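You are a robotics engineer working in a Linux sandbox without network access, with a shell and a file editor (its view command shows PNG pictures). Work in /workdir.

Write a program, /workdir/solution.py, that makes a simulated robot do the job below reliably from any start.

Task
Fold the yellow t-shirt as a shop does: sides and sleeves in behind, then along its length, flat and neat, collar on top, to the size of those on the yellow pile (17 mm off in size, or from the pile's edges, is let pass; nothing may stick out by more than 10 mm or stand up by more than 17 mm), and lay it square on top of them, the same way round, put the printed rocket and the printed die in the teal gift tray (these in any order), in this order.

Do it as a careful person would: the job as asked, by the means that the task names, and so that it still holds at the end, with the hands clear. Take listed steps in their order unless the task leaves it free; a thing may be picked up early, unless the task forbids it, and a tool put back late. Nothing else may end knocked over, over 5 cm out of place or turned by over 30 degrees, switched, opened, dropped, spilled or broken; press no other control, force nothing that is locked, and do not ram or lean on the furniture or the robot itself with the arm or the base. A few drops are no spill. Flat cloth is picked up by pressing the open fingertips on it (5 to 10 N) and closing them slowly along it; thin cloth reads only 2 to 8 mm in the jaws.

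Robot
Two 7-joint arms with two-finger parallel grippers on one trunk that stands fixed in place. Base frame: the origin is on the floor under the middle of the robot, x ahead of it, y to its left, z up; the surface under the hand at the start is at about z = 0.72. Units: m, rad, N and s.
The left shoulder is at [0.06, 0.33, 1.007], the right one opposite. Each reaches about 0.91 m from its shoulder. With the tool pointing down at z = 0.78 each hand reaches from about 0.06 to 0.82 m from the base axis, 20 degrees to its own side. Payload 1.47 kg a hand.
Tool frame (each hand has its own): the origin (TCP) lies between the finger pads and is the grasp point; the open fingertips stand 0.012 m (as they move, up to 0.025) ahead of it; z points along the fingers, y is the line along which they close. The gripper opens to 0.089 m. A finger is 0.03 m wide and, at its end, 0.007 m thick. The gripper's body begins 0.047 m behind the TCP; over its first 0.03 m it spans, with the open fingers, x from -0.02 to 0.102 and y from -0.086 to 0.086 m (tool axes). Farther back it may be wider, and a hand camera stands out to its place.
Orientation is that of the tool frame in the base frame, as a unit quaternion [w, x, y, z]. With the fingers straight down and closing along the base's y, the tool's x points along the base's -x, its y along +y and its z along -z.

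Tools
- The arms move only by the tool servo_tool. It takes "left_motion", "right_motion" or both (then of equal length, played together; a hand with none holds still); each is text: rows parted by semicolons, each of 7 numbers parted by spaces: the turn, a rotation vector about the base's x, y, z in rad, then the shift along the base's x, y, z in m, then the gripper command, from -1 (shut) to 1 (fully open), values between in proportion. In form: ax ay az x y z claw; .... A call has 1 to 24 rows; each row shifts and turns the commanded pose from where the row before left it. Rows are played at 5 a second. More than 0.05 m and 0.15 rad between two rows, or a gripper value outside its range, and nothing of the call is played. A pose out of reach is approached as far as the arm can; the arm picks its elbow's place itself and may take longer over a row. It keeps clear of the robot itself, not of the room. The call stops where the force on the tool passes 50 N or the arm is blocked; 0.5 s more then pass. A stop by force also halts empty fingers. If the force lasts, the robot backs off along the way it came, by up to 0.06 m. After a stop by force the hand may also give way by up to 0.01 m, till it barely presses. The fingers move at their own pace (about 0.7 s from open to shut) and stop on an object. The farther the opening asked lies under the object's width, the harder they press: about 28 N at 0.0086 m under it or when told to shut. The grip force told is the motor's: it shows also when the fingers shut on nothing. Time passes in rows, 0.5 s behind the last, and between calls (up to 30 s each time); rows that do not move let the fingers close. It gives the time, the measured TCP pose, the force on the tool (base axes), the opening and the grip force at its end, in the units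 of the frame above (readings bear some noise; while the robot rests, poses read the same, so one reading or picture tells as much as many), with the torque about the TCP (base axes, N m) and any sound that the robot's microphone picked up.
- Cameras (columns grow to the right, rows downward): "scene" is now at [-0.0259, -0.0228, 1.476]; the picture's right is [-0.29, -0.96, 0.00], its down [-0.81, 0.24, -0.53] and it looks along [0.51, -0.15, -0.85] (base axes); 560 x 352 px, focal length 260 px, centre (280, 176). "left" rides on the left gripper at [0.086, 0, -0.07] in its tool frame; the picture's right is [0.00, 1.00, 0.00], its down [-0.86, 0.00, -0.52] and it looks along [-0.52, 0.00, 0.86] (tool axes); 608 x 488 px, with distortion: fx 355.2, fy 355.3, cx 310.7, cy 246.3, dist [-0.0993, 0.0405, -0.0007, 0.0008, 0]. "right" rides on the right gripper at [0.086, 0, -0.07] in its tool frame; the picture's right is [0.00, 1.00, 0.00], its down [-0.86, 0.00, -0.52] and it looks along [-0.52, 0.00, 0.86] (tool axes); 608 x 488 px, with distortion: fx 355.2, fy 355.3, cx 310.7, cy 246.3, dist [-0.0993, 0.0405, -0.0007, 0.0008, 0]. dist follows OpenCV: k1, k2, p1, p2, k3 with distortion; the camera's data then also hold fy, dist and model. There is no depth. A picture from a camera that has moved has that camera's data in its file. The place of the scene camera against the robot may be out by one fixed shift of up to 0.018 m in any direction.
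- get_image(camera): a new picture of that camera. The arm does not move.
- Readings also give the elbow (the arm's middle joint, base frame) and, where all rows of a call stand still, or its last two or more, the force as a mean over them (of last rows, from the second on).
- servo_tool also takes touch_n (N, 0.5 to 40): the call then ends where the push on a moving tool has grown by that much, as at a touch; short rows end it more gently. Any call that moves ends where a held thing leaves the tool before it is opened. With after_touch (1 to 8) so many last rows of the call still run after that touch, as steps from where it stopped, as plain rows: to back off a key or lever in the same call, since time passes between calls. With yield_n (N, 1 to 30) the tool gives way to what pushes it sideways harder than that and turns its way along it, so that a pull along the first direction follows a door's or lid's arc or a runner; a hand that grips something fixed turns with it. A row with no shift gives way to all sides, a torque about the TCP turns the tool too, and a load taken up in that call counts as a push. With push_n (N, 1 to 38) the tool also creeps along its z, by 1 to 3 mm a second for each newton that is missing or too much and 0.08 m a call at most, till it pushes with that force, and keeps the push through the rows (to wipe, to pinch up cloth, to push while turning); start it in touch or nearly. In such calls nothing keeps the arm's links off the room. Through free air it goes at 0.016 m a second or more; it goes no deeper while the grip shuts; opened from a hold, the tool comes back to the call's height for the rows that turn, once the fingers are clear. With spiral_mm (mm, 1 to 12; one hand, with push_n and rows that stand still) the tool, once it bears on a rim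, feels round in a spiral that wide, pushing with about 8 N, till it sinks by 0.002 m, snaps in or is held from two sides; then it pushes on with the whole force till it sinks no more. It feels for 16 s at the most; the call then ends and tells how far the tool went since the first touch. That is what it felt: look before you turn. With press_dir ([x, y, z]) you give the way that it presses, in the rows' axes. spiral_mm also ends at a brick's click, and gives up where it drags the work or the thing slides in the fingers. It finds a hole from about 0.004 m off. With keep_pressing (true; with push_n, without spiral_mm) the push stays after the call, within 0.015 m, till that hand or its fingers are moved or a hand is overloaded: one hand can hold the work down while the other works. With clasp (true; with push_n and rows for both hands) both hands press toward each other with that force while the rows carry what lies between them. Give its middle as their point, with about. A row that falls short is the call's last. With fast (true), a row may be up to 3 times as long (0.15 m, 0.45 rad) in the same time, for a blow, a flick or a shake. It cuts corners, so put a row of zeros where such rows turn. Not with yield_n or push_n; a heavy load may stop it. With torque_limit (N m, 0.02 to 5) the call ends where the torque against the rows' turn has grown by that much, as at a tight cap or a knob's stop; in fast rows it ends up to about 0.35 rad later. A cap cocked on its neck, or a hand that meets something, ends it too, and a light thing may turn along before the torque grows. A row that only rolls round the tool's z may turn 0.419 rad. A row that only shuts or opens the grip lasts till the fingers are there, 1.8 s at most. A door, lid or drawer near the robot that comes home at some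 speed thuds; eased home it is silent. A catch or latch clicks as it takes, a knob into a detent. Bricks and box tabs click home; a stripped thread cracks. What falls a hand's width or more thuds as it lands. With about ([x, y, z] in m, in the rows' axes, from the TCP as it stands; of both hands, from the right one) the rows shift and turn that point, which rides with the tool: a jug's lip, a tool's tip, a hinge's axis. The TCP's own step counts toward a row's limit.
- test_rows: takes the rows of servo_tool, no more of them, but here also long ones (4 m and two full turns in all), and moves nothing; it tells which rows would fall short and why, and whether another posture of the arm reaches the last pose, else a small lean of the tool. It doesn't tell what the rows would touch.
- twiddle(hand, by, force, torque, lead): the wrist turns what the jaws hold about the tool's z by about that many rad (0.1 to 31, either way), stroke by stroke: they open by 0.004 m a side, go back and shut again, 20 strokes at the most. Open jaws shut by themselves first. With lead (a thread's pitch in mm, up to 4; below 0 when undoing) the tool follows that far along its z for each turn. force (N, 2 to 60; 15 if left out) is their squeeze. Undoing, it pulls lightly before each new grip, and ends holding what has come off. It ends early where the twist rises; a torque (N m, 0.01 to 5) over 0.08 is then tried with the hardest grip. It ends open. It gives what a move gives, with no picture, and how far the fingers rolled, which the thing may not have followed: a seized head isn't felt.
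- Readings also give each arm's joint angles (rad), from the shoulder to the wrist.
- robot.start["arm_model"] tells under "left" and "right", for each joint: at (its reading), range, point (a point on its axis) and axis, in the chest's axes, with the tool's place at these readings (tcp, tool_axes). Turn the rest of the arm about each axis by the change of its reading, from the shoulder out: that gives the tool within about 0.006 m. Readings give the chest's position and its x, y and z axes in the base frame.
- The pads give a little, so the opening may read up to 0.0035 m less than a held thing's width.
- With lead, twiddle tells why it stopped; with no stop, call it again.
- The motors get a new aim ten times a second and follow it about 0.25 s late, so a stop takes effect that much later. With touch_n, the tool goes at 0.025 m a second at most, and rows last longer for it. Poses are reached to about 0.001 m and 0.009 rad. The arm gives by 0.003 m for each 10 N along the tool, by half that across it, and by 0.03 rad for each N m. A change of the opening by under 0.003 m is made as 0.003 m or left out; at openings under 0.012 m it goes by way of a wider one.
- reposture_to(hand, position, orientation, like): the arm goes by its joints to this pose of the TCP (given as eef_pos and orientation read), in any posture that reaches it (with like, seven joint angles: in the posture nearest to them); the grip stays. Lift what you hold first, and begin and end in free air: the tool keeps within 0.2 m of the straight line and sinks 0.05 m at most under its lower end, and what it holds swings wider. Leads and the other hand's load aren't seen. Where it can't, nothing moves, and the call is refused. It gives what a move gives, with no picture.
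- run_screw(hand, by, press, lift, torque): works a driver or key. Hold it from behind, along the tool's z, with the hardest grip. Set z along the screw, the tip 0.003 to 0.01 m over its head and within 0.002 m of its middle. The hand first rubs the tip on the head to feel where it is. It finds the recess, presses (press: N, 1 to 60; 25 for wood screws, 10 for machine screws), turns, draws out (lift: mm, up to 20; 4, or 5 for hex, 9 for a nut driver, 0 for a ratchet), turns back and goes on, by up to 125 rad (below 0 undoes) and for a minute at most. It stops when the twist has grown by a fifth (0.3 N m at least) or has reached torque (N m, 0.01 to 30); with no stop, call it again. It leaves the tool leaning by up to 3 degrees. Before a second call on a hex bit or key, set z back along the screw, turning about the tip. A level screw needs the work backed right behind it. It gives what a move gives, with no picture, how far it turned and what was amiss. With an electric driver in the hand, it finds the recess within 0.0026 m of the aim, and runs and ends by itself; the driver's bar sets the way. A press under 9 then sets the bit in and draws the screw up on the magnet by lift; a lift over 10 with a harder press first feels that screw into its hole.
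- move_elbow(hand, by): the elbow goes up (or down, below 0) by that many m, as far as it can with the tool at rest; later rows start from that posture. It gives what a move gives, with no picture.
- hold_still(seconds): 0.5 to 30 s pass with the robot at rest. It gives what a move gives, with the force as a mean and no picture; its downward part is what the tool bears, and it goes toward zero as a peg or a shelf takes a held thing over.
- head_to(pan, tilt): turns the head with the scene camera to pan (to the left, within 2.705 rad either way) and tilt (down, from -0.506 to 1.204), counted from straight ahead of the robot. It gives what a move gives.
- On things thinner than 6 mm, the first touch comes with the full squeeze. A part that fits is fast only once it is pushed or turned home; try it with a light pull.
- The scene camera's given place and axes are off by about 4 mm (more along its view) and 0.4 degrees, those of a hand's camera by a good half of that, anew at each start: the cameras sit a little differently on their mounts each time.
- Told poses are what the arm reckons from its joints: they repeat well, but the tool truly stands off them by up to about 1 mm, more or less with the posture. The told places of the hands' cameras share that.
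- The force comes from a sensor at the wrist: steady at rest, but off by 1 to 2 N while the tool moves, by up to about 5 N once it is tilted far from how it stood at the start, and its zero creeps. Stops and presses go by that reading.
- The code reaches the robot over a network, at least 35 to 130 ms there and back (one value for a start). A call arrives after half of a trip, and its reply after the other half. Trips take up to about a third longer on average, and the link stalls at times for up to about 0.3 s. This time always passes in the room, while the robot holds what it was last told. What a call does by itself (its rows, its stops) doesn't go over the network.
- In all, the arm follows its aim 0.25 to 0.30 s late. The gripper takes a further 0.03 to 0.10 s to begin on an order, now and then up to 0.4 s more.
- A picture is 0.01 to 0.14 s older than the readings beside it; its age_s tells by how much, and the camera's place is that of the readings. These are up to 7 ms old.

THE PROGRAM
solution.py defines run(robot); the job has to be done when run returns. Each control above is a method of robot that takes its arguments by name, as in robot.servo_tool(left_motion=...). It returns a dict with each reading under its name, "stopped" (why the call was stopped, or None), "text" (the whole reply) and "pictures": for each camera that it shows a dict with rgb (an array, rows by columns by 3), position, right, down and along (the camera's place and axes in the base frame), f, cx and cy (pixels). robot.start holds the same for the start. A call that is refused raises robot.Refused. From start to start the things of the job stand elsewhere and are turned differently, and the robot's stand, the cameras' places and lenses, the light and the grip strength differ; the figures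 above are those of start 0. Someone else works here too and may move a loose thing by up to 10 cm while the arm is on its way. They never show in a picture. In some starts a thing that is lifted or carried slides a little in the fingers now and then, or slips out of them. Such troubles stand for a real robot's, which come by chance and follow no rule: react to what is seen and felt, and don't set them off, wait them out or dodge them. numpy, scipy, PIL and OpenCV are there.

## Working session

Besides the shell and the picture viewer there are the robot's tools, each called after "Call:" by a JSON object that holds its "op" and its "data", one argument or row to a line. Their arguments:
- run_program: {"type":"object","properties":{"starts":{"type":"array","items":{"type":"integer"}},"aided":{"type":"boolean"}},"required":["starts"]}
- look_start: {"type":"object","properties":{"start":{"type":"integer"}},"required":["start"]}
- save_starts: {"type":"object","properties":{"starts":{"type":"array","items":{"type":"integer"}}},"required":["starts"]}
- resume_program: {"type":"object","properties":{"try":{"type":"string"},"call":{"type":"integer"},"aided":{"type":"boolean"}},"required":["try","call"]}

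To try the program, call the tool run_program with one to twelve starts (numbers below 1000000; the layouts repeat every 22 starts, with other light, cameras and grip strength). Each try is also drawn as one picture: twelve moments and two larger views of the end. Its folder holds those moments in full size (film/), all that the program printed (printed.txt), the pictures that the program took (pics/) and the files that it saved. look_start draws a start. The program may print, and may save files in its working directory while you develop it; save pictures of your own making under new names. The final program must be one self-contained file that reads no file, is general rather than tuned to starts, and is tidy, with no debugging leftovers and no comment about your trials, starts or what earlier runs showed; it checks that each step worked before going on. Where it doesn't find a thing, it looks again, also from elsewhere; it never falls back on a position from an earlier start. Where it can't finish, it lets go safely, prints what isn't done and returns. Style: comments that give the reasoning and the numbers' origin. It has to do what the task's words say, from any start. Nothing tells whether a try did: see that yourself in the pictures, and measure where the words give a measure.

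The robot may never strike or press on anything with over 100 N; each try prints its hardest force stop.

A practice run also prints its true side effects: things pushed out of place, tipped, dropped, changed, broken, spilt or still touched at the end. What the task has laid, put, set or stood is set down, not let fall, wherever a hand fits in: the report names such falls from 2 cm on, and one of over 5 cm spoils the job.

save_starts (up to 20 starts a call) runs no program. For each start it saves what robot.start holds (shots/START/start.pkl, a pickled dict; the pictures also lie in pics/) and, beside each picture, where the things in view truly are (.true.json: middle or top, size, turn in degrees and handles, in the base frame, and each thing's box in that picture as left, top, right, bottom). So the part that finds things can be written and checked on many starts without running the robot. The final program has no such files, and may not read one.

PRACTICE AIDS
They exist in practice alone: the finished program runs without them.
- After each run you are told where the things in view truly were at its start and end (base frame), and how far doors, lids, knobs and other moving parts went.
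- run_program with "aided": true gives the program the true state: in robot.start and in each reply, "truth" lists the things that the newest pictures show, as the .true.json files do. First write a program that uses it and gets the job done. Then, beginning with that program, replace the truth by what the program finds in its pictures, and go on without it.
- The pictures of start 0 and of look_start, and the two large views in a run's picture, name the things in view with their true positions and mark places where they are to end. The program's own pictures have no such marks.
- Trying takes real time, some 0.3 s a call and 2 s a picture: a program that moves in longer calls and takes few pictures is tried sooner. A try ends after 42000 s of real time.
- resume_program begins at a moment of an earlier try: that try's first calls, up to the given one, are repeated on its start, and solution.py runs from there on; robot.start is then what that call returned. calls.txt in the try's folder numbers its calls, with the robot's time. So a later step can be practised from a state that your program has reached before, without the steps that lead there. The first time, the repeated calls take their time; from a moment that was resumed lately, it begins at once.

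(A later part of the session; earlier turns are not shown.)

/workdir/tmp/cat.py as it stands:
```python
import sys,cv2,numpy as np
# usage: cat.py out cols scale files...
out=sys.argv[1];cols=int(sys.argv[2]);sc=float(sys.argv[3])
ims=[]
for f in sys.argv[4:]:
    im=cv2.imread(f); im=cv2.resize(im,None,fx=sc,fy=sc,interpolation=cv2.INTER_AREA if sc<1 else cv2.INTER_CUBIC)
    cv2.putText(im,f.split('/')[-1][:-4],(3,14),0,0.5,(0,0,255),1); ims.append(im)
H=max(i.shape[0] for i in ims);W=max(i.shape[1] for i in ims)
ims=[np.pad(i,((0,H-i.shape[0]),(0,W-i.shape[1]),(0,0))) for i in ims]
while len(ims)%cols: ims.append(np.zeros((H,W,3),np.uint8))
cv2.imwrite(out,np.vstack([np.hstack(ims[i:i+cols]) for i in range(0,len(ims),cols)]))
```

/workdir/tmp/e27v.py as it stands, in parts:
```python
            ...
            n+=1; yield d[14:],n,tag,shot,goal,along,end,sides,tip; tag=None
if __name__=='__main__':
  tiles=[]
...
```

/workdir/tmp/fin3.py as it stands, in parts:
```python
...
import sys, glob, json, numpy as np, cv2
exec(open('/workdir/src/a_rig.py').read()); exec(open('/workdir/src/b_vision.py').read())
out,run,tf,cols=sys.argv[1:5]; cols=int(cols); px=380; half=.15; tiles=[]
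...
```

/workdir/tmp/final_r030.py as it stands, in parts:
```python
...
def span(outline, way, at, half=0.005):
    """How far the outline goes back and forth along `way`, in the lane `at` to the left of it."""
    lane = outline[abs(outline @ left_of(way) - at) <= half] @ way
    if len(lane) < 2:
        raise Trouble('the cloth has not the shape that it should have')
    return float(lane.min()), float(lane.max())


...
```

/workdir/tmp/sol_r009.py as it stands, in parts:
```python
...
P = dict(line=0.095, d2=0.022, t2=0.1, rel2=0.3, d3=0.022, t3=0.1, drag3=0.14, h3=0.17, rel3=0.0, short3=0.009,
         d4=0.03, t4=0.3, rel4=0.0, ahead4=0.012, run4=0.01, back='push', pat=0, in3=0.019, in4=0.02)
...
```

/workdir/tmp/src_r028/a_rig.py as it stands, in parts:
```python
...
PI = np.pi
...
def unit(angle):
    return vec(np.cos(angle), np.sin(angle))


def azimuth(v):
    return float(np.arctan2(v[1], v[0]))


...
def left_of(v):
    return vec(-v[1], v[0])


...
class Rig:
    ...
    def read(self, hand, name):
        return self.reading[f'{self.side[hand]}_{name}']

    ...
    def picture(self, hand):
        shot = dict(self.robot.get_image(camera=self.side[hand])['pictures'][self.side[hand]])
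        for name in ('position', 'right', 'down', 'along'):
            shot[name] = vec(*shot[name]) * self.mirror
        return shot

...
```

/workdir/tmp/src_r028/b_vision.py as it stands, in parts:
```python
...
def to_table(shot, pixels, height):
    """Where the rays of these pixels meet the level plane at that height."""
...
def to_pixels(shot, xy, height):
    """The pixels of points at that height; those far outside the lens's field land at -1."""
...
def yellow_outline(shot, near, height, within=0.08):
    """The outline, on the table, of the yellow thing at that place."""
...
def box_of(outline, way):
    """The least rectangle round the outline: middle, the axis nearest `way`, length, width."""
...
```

View /workdir/tmp/f030.png

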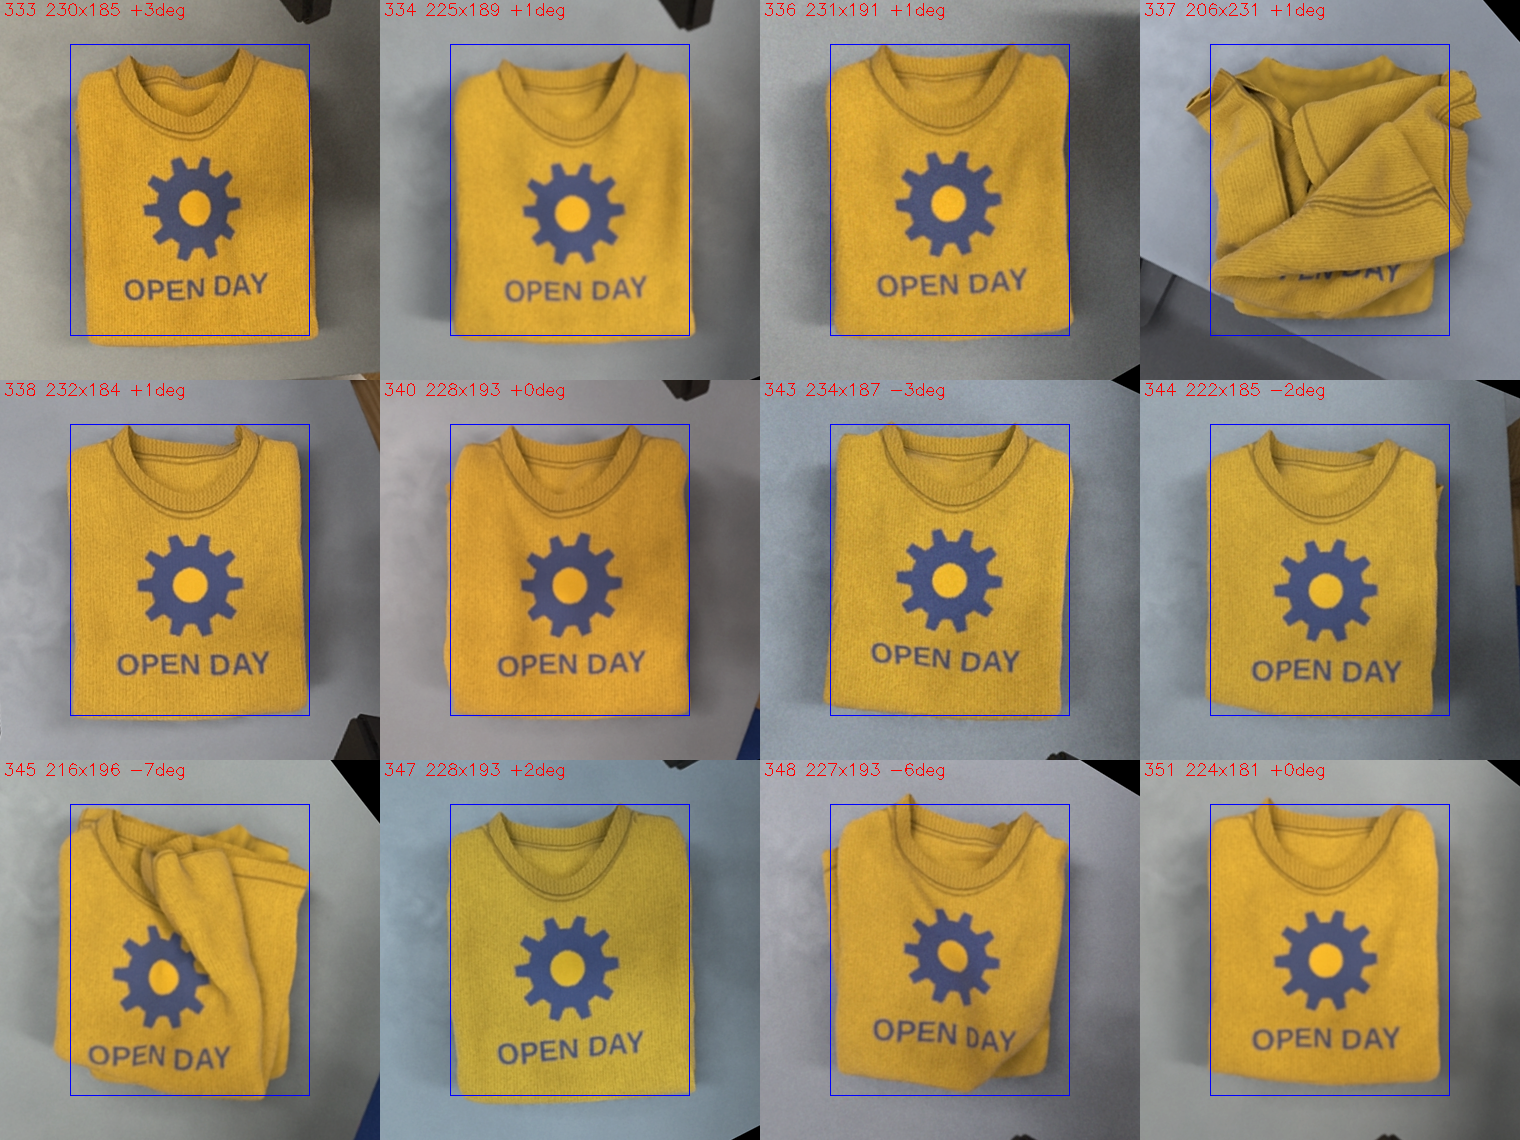

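```bash
cd /workdir && R=runs/030_start; python3 tmp/cat.py tmp/c.png 4 0.66 ${R}337/pics/137_right.png ${R}337/pics/170_right.png ${R}337/pics/173_right.png ${R}337/pics/180_right.png ${R}345/pics/119_right.png ${R}345/pics/153_right.png ${R}345/pics/155_right.png ${R}345/pics/162_right.png ${R}348/pics/125_right.png ${R}348/pics/151_right.png ${R}348/pics/153_right.png ${R}348/pics/160_right.png ${R}343/pics/122_right.png ${R}343/pics/142_right.png ${R}343/pics/145_right.png ${R}343/pics/152_right.png; cat tmp/o4.py | head -30; for s in 337 345 348 343 344 338 351; do echo $s $(ls ${R}$s/pics/*right.png | xargs -n1 basename | cut -c1-3 | tr '\n' ' '); done
```

```text
import re,sys,glob
for d in sorted(glob.glob('runs/01[89]_start*')+glob.glob('runs/02[0136]_start*')):
    s=int(d.split('start')[-1])
    fam='N' if s%22 in (2,3,4,6,9,10,16,17,20) else 'F'
    L=open(d+'/log.txt').read().split('\n'); out=[]; first=True
    for i,l in enumerate(L):
        if 'lay_on_pile' in l and 'pinch' in l: first=True
        if 'lay_on_pile.carry' in l and 'n=' in l and first:
            first=False
            out.append('('+','.join('%.1f'%(1e3*float(re.search(r'o=(\S+)',L[i+k]).group(1))) for k in (1,2))+')')
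        if l.startswith('LOG yellow_area') and float(l.split()[-1])>0: out.append(l.split()[-1])
    if out and fam=='F': print(d[5:].replace('_start','-'),' '.join(out),end=' | ')
337 000 005 008 028 045 059 083 089 091 106 109 118 126 134 137 170 173 180 184
345 000 005 008 022 040 056 080 086 090 105 108 117 119 153 155 162 184 207 215 224 232 239 247
348 000 005 008 022 038 054 080 086 089 103 105 114 123 125 151 153 160 182 199 207 215 223 230 238 246
343 000 005 008 022 038 053 078 084 087 101 103 112 120 122 142 145 152 168 191 199 207 215
344 000 005 008 028 044 058 082 088 092 106 108 117 125 128 146 148 155 177 194 202 210 218 225
338 000 005 008 026 042 058 082 088 092 106 108 117 126 128 146 149 156 178 195 203 211 219 226
351 000 005 008 028 044 058 083 090 092 106 109 117 126 128 148 150 157 173 190 198 206 214
```

View /workdir/tmp/c.png

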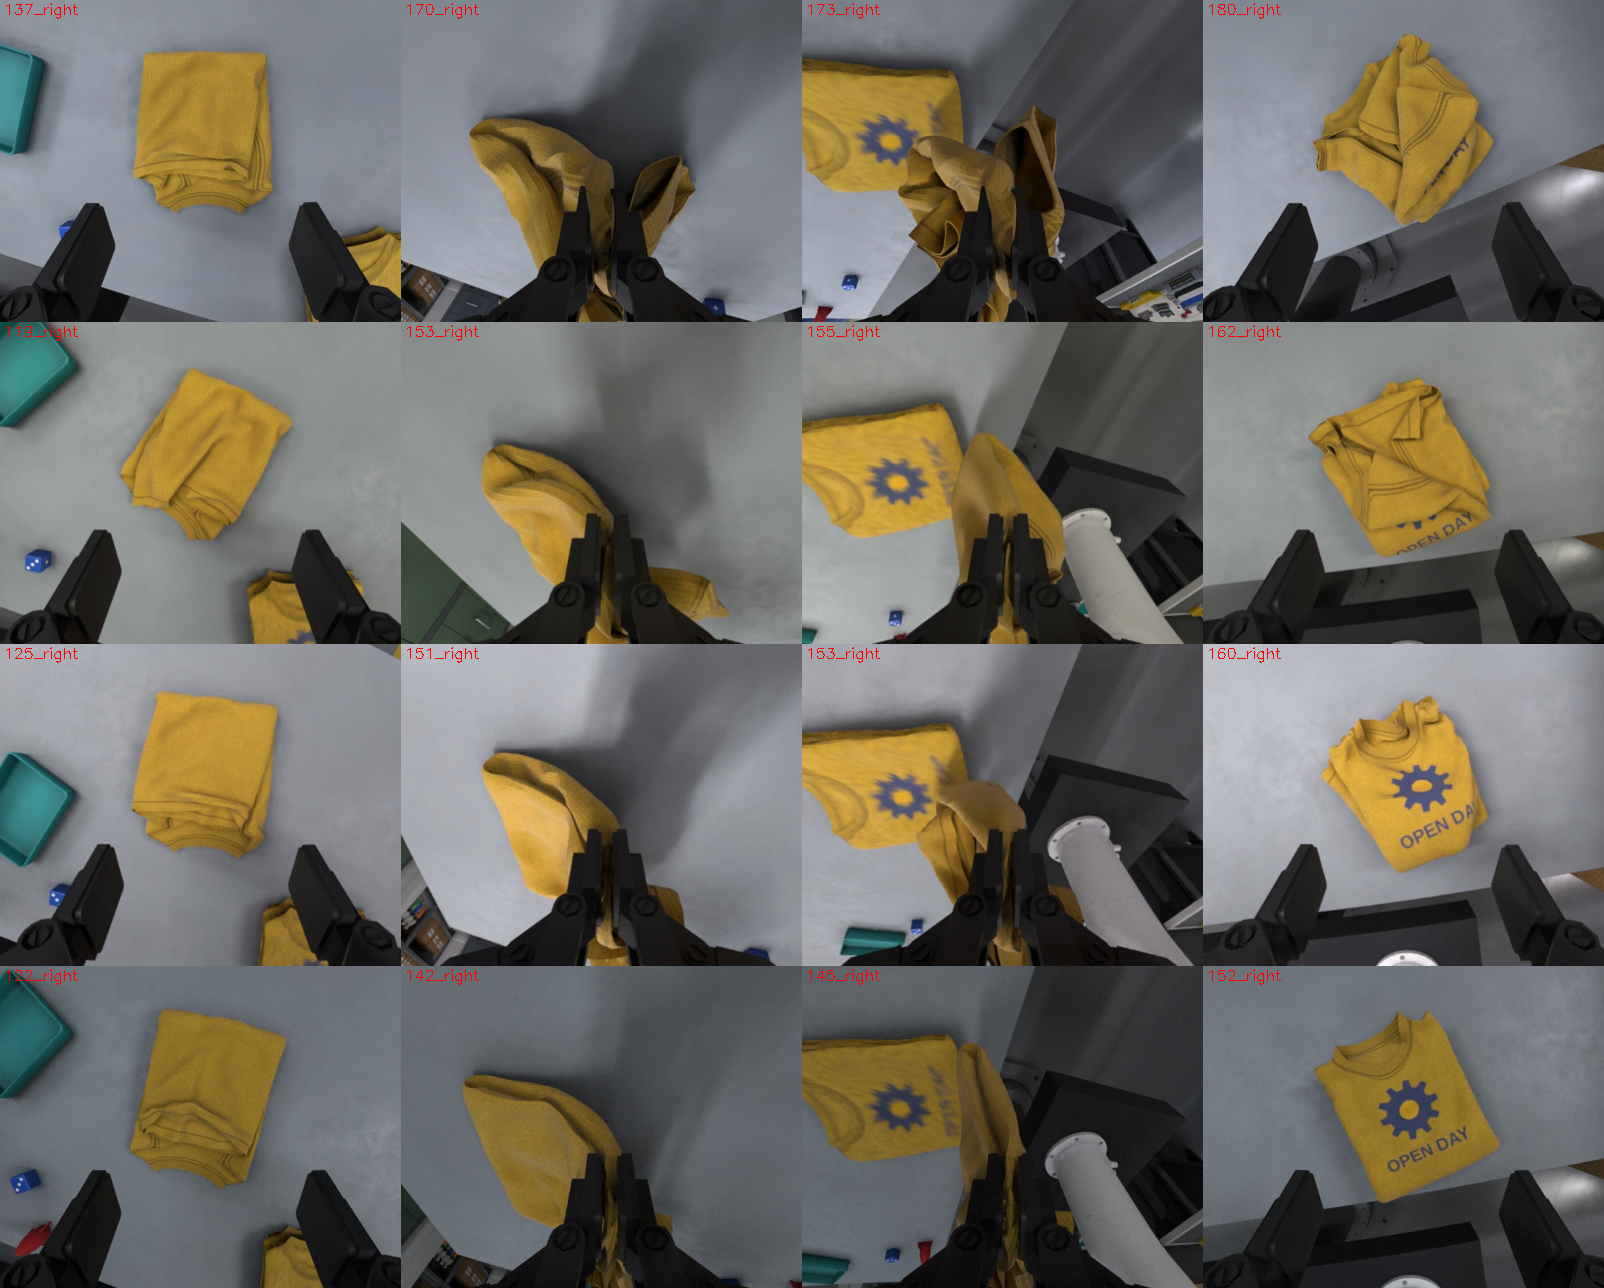

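```bash
cd /workdir && cat > tmp/sk.py <<'E'
import sys, glob, json, numpy as np, cv2
exec(open('/workdir/src/a_rig.py').read()); exec(open('/workdir/src/b_vision.py').read())
def load(f):
    shot=json.load(open(f[:-4]+'.json')); shot['rgb']=cv2.imread(f)[:,:,::-1]
    for k in ('position','right','down','along'): shot[k]=np.array(shot[k])
    return shot
def top(f,way0,px=260,half=.14,h=.012):
    shot=load(f); c=to_table(shot,[[310,170]],h)[0]
    o=yellow_outline(shot,c,h,.2); c,way,L,W=box_of(o,way0)
    u=np.linspace(half,-half,px); g=c+u[:,None,None]*way+u[None,:,None]*left_of(way)
    im=cv2.remap(shot['rgb'][:,:,::-1].copy(),to_pixels(shot,g,h),None,cv2.INTER_CUBIC).astype(float)
    im=np.clip(im*(170/np.percentile(im,85)),0,255); im=np.clip(im+1.0*(im-cv2.GaussianBlur(im,(0,0),4)),0,255).astype(np.uint8)
    cv2.putText(im,'%s %.0fx%.0f a%.0f'%(f.split('start')[1][:3],L*1e3,W*1e3,np.degrees(azimuth(way))),(3,13),0,.45,(0,0,255),1); return im
if __name__=='__main__':
    cols=[]
    for d in sys.argv[2:]:
        d='runs/'+d; P=sorted(glob.glob(d+'/pics/*.png'))
        i=[k for k,f in enumerate(P) if 'left' in f and 70<int(f.split('/')[-1][:3])<100][0]
        cols.append(np.vstack([top(P[i-1],unit(-PI/2),half=.24,h=.008),top(P[i+2],unit(PI/2)),top(P[i+4],unit(0))]))
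    n=7
    while len(cols)%n: cols.append(np.zeros_like(cols[0]))
    cv2.imwrite(sys.argv[1],np.vstack([np.hstack(cols[i:i+n]) for i in range(0,len(cols),n)]))
E
python3 tmp/sk.py tmp/c.png 030_start337 030_start345 030_start348 030_start343 030_start344 030_start338 030_start351 029_start308 029_start309 029_start313 029_start315 029_start319 029_start320 029_start327
```

```text
(no output)
```

View /workdir/tmp/c.png

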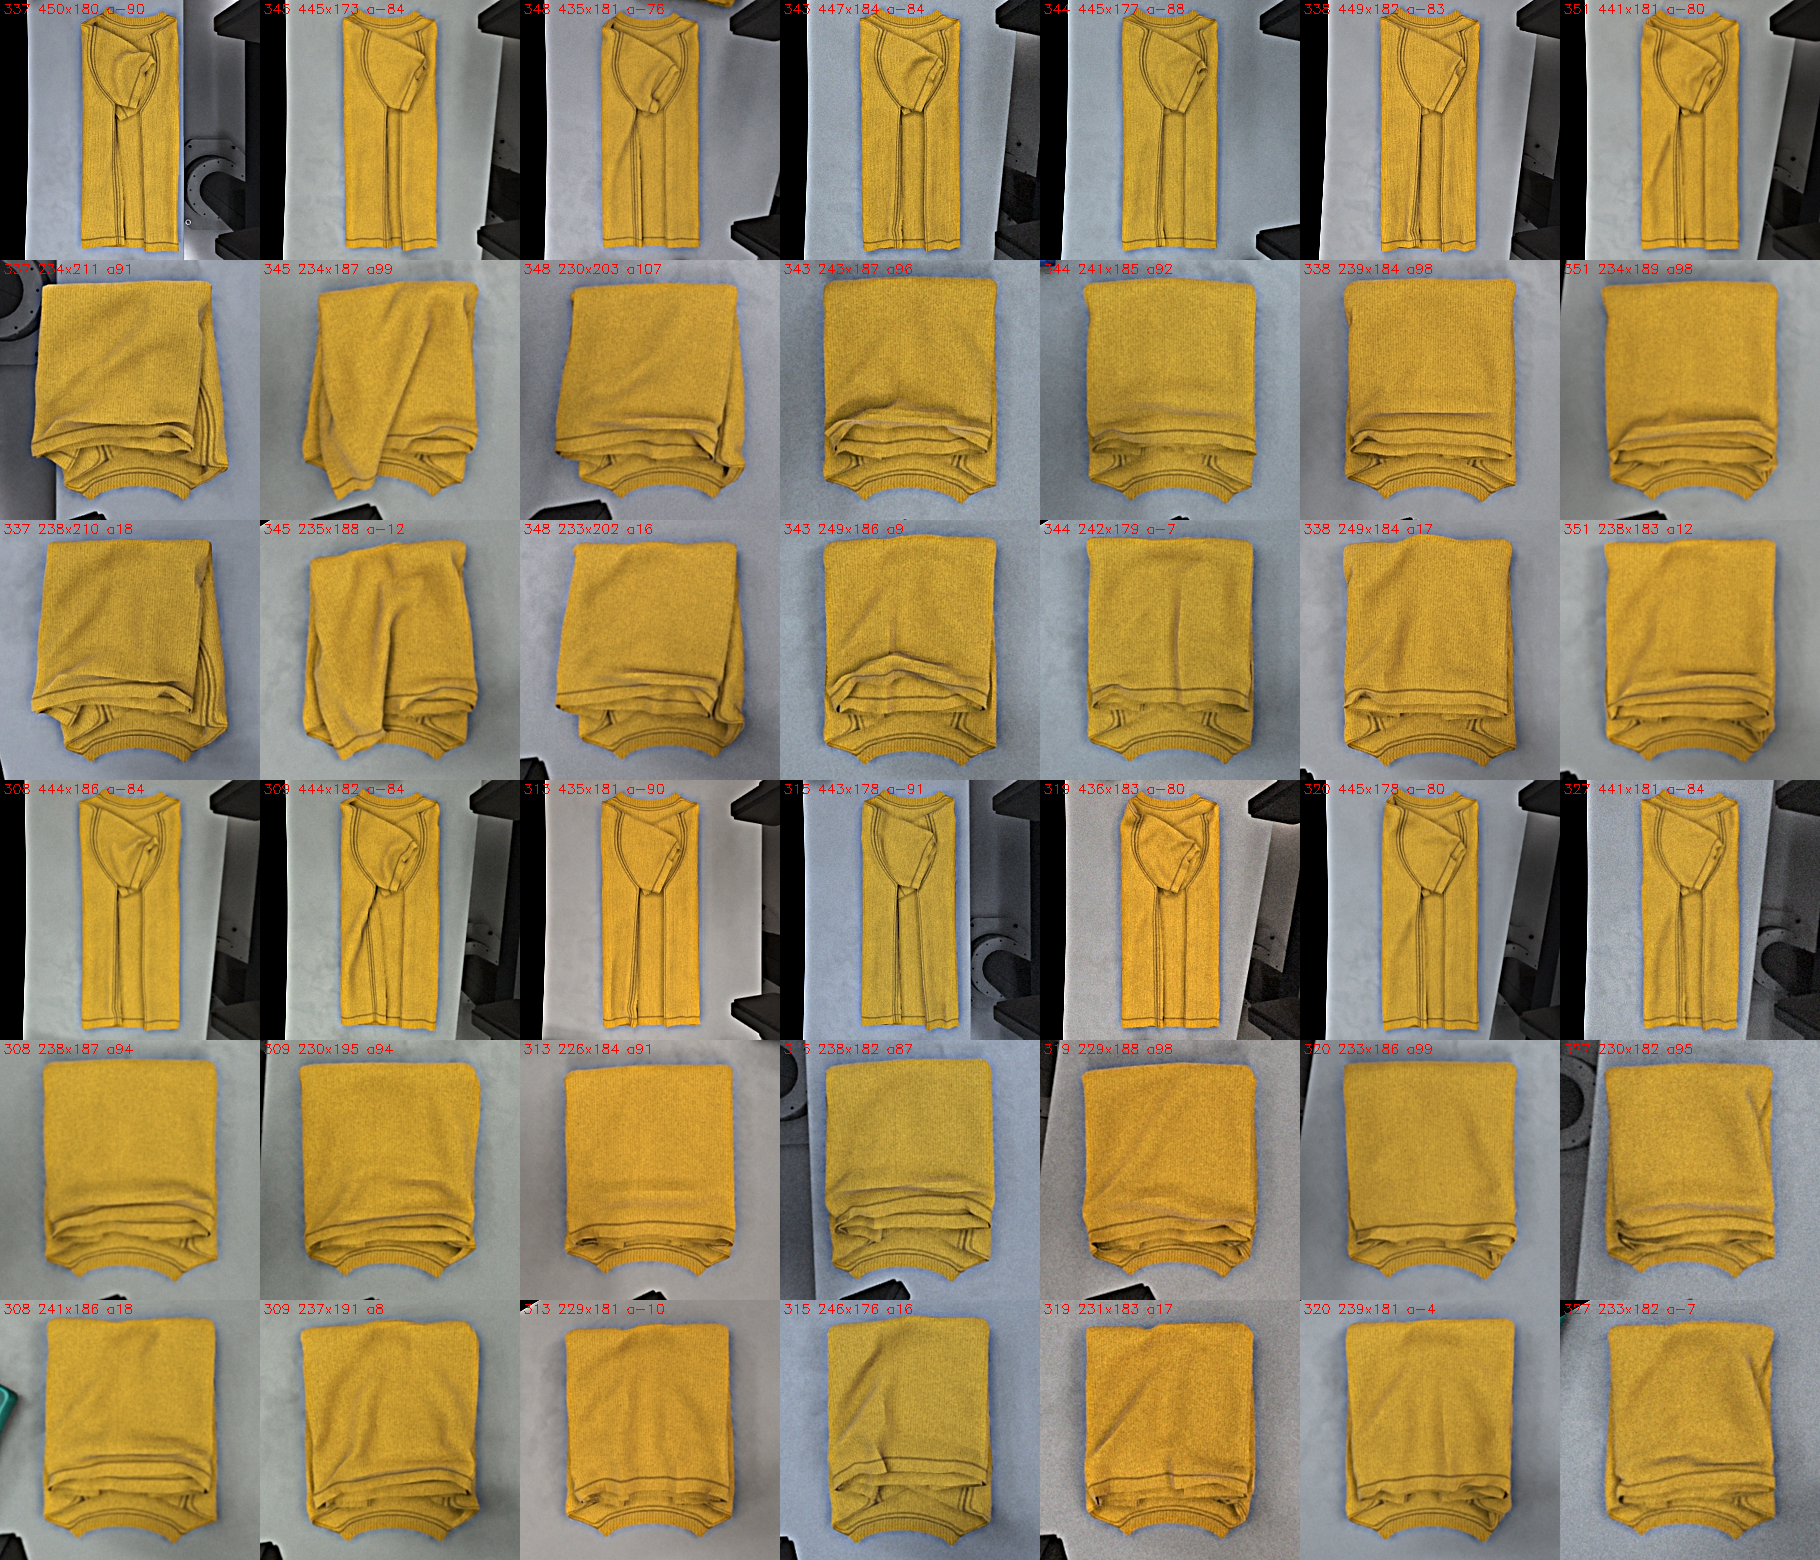

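```bash
cd /workdir && cat > tmp/sd.py <<'E'
import sys, glob
sys.argv,args=sys.argv[:1],sys.argv[1:]
exec(open('/workdir/tmp/sk.py').read().split("if __name__")[0])
tiles=[]
for d in args[1:]:
    d='runs/'+d; P=sorted(glob.glob(d+'/pics/*.png'))
    i=[k for k,f in enumerate(P) if 'left' in f and 70<int(f.split('/')[-1][:3])<100][0]
    s0=load(P[i-1]); o0=yellow_outline(s0,to_table(s0,[[310,170]],0)[0],.008,.2); along=box_of(o0,unit(-PI/2))[1]; away=left_of(along)
    s2=load(P[i+2]); o2=yellow_outline(s2,to_table(s2,[[310,170]],0)[0],.009,.2); e2=(o2@along).max()
    near=o2[np.argmax(o2@along)]*0+along*(e2-.05)+away*np.mean(span(o2,away,.05-e2))
    seen=[];ims=[]
    for f in P[i:i+2]:
        s=load(f); o=yellow_outline(s,near,.008); seen.append(o)
    end=max((o@along).max() for o in seen)
    sides=span(seen[1],away,.05-end)[0],span(seen[0],away,.05-end)[1]
    print(d[-3:],'sides %.3f %.3f w %.0f'%(*sides,1e3*(sides[1]-sides[0])),'end %+.0f'%(1e3*(end-e2)),'after: shoulders-sides',np.round(1e3*(np.array(span(o2,away,.028-e2))-sides)), 'after .05',np.round(1e3*(np.array(span(o2,away,.05-e2))-sides)),'before w at .05 %.0f'%(1e3*np.ptp(span(o0,away,.05-(o0@along).max()))))
    for f,o,t in zip(P[i:i+2],seen,sides[::-1]):
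        s=load(f); im=s['rgb'][:,:,::-1].copy()
        cv2.polylines(im,[to_pixels(s,o,.008).astype(np.int32)],True,(255,0,0),1)
        p=to_pixels(s,(along*(end-.05)+away*t)[None],.008)[0].astype(int); cv2.circle(im,tuple(map(int,p)),6,(0,0,255),-1)
        cv2.putText(im,d[-3:],(5,25),0,.9,(0,0,255),2); tiles.append(cv2.resize(im,None,fx=.62,fy=.62))
cv2.imwrite(args[0],np.vstack([np.hstack(tiles[i:i+4]) for i in range(0,min(len(tiles),12)//4*4,4)]))
E
python3 tmp/sd.py tmp/c.png 030_start337 030_start345 030_start348 030_start343 030_start344 030_start338 030_start351 029_start308 029_start309 029_start313 029_start315 029_start319 029_start320 029_start327 028_start286 028_start293 028_start297 028_start305; for s in 337 345 348 343 351; do echo $s; sed -n 52,72p runs/030_start$s/calls.txt | awk '{printf "%s:%s%s ", $1,$2,substr($4,1,1)}'; echo; done; grep -A2 "fold_in_length" runs/029_start315/log.txt | grep -v "^--" | sed 's/q=.* T=.*//' | tail -32 | cut -c1-150
```

```text
337 sides 0.303 0.426 w 122 end -1 after: shoulders-sides [ 6. 61.] after .05 [-28.  62.] before w at .05 176
345 sides 0.347 0.515 w 167 end -24 after: shoulders-sides [ 7. -4.] after .05 [-12.  -3.] before w at .05 172
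348 sides 0.300 0.423 w 123 end -7 after: shoulders-sides [ 2. 54.] after .05 [-25.  57.] before w at .05 173
343 sides 0.324 0.504 w 180 end -15 after: shoulders-sides [-1.  6.] after .05 [1. 6.] before w at .05 182
344 sides 0.365 0.538 w 173 end -13 after: shoulders-sides [-7. -3.] after .05 [-6.  1.] before w at .05 175
338 sides 0.317 0.494 w 177 end -15 after: shoulders-sides [-2.  6.] after .05 [-1.  5.] before w at .05 181
351 sides 0.285 0.463 w 178 end -0 after: shoulders-sides [-1. -0.] after .05 [-1.  2.] before w at .05 178
308 sides 0.310 0.496 w 186 end -5 after: shoulders-sides [ 0. -0.] after .05 [ 1. -0.] before w at .05 183
309 sides 0.286 0.469 w 184 end +4 after: shoulders-sides [3. 2.] after .05 [ 0. -1.] before w at .05 177
313 sides 0.378 0.556 w 177 end +0 after: shoulders-sides [-2.  2.] after .05 [-0.  5.] before w at .05 178
315 sides 0.329 0.502 w 173 end -20 after: shoulders-sides [-2. -3.] after .05 [-2. -2.] before w at .05 170
319 sides 0.274 0.452 w 178 end -3 after: shoulders-sides [ 3. -0.] after .05 [1. 5.] before w at .05 179
320 sides 0.282 0.453 w 170 end -1 after: shoulders-sides [-7.  0.] after .05 [-6.  6.] before w at .05 173
327 sides 0.317 0.495 w 178 end -4 after: shoulders-sides [-0.  3.] after .05 [-2.  2.] before w at .05 178
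286 sides 0.325 0.506 w 181 end -15 after: shoulders-sides [-1.  3.] after .05 [-0. -0.] before w at .05 180
293 sides 0.332 0.512 w 180 end -7 after: shoulders-sides [5. 1.] after .05 [-3.  2.] before w at .05 175
297 sides 0.258 0.431 w 173 end -6 after: shoulders-sides [-5.  1.] after .05 [-6.  7.] before w at .05 177
305 sides 0.330 0.506 w 176 end -10 after: shoulders-sides [ 1. -6.] after .05 [-5.  2.] before w at .05 171
337
52:96.7s 53:98.8s 54:99.8s 55:101.0s 56:102.2s 57:103.9s 58:104.9s 59:106.2s 60:108.3s 61:109.4s 62:112.5s 63:115.3s 64:115.4g 65:115.7g 66:117.8s 67:119.6s 68:120.7s 69:126.5s 70:126.7g 71:130.6s 72:130.7g 
345
52:95.5s 53:97.2s 54:98.8s 55:99.8s 56:101.0s 57:103.0s 58:104.7s 59:107.1s 60:109.9s 61:110.0g 62:110.2g 63:113.4s 64:115.1s 65:116.3s 66:122.0s 67:122.1g 68:123.3r 69:126.6s 70:126.7g 71:131.2s 72:132.8s 
348
52:93.0s 53:94.0s 54:95.6s 55:96.6s 56:97.8s 57:99.8s 58:100.8s 59:103.3s 60:106.0s 61:106.1g 62:106.3g 63:108.4s 64:110.0s 65:111.8s 66:117.5s 67:117.6g 68:121.1s 69:121.2g 70:124.5s 71:126.8s 72:127.9s 
343
52:100.6s 53:102.2s 54:103.2s 55:104.6s 56:107.2s 57:108.2s 58:110.5s 59:113.3s 60:113.4g 61:113.7g 62:115.7s 63:117.3s 64:118.5s 65:123.3s 66:123.5g 67:126.8s 68:126.9g 69:131.3s 70:133.1s 71:134.9s 72:136.1s 
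351
52:91.5s 53:93.5s 54:94.6s 55:95.8s 56:97.0s 57:98.7s 58:99.7s 59:101.0s 60:103.0s 61:104.1s 62:107.2s 63:110.1s 64:110.3g 65:110.5g 66:112.6s 67:114.2s 68:115.5s 69:120.6s 70:120.8g 71:123.6s 72:123.7g 
      i [ 0.489 -0.085  0.026  3.134  0.004 -0.098] F=[0.2, -0.4, -0.1] o=0.0039 
101.2 2305 fold_in_length.take_corners n=2
      i [ 0.488 -0.085  0.022  3.134 -0.249 -0.095] F=[0.1, -0.3, 0.1] o=0.0039 
102.2 2353 fold_in_length.take_corners.hover.travel n=2
      o [ 0.346 -0.165  0.14  -0.008 -0.004 -0.096] F=[0.1, 0.6, 0.2] o=0.0408 
103.8 2427 fold_in_length.take_corners.hover n=5
      o [ 0.346 -0.063  0.056 -0.01   0.001 -0.102] F=[-0.1, 0.6, 0.3] o=0.0408 
104.9 2478 fold_in_length.take_corners.pinch n=2
      o [ 0.346 -0.065  0.005 -0.01  -0.    -0.098] F=[0.3, 0.2, 0.6] o=0.0408 
106.1 2537 fold_in_length.take_corners.pinch n=3
      o [ 0.346 -0.064  0.002 -0.008 -0.    -0.094] F=[-2.3, 0.0, 9.6] o=0.0417 
108.1 2652 fold_in_length.take_corners.pinch n=7
      o [ 0.347 -0.083  0.004 -0.004  0.006 -0.094] F=[-0.2, 2.1, 5.5] o=0.0039 
109.1 2716 fold_in_length.take_corners.pinch n=2
      o [ 0.346 -0.085  0.026 -0.004 -0.004 -0.1  ] F=[-0.1, 0.5, -0.1] o=0.0036 
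111.5 2835 fold_in_length.carry n=8
      i [ 0.492  0.022  0.169  3.136 -0.154  0.01 ] F=[0.0, -0.4, -0.2] o=0.0039 
      o [ 0.343  0.021  0.169 -0.01   0.136 -0.009] F=[0.0, 0.6, 0.4] o=0.0036 
113.5 2932 fold_in_length.carry n=7
      i [ 0.491 -0.17   0.1    3.152 -0.104  0.003] F=[0.5, -0.2, 0.7] o=0.0039 
      o [ 0.342 -0.173  0.099  0.012  0.09  -0.005] F=[0.3, 0.3, 0.1] o=0.0036 
PIC p11_fold_in_length ('yellow t', [0.416, -0.162, 0.744], None, 0.848)
PIC p12_fold_in_length ('yellow t', [0.416, -0.162, 0.744], None, 0.848)
115.5 3056 fold_in_length.carry n=5
      i [ 0.486 -0.231  0.025  3.106  0.079  0.071] F=[0.2, 0.2, 0.5] o=0.0039 
      o [ 0.337 -0.226  0.026 -0.034 -0.036  0.241] F=[0.4, 0.7, 0.2] o=0.0036 
117.9 3142 fold_in_length.let_go n=5
      i [ 0.485 -0.28   0.043  3.103  0.173 -0.059] F=[0.1, -0.2, 0.0] o=0.0501 
      o [ 0.336 -0.274  0.04  -0.034 -0.034  0.241] F=[0.1, 0.5, 0.3] o=0.0501 
118.9 3152 fold_in_length.let_go.rise n=2
      i [ 0.485 -0.28   0.129  3.103  0.185 -0.076] F=[-0.1, -0.1, -0.6] o=0.0501 
      o [ 0.336 -0.275  0.13  -0.038 -0.029  0.243] F=[0.0, 0.4, -0.1] o=0.0501 
```

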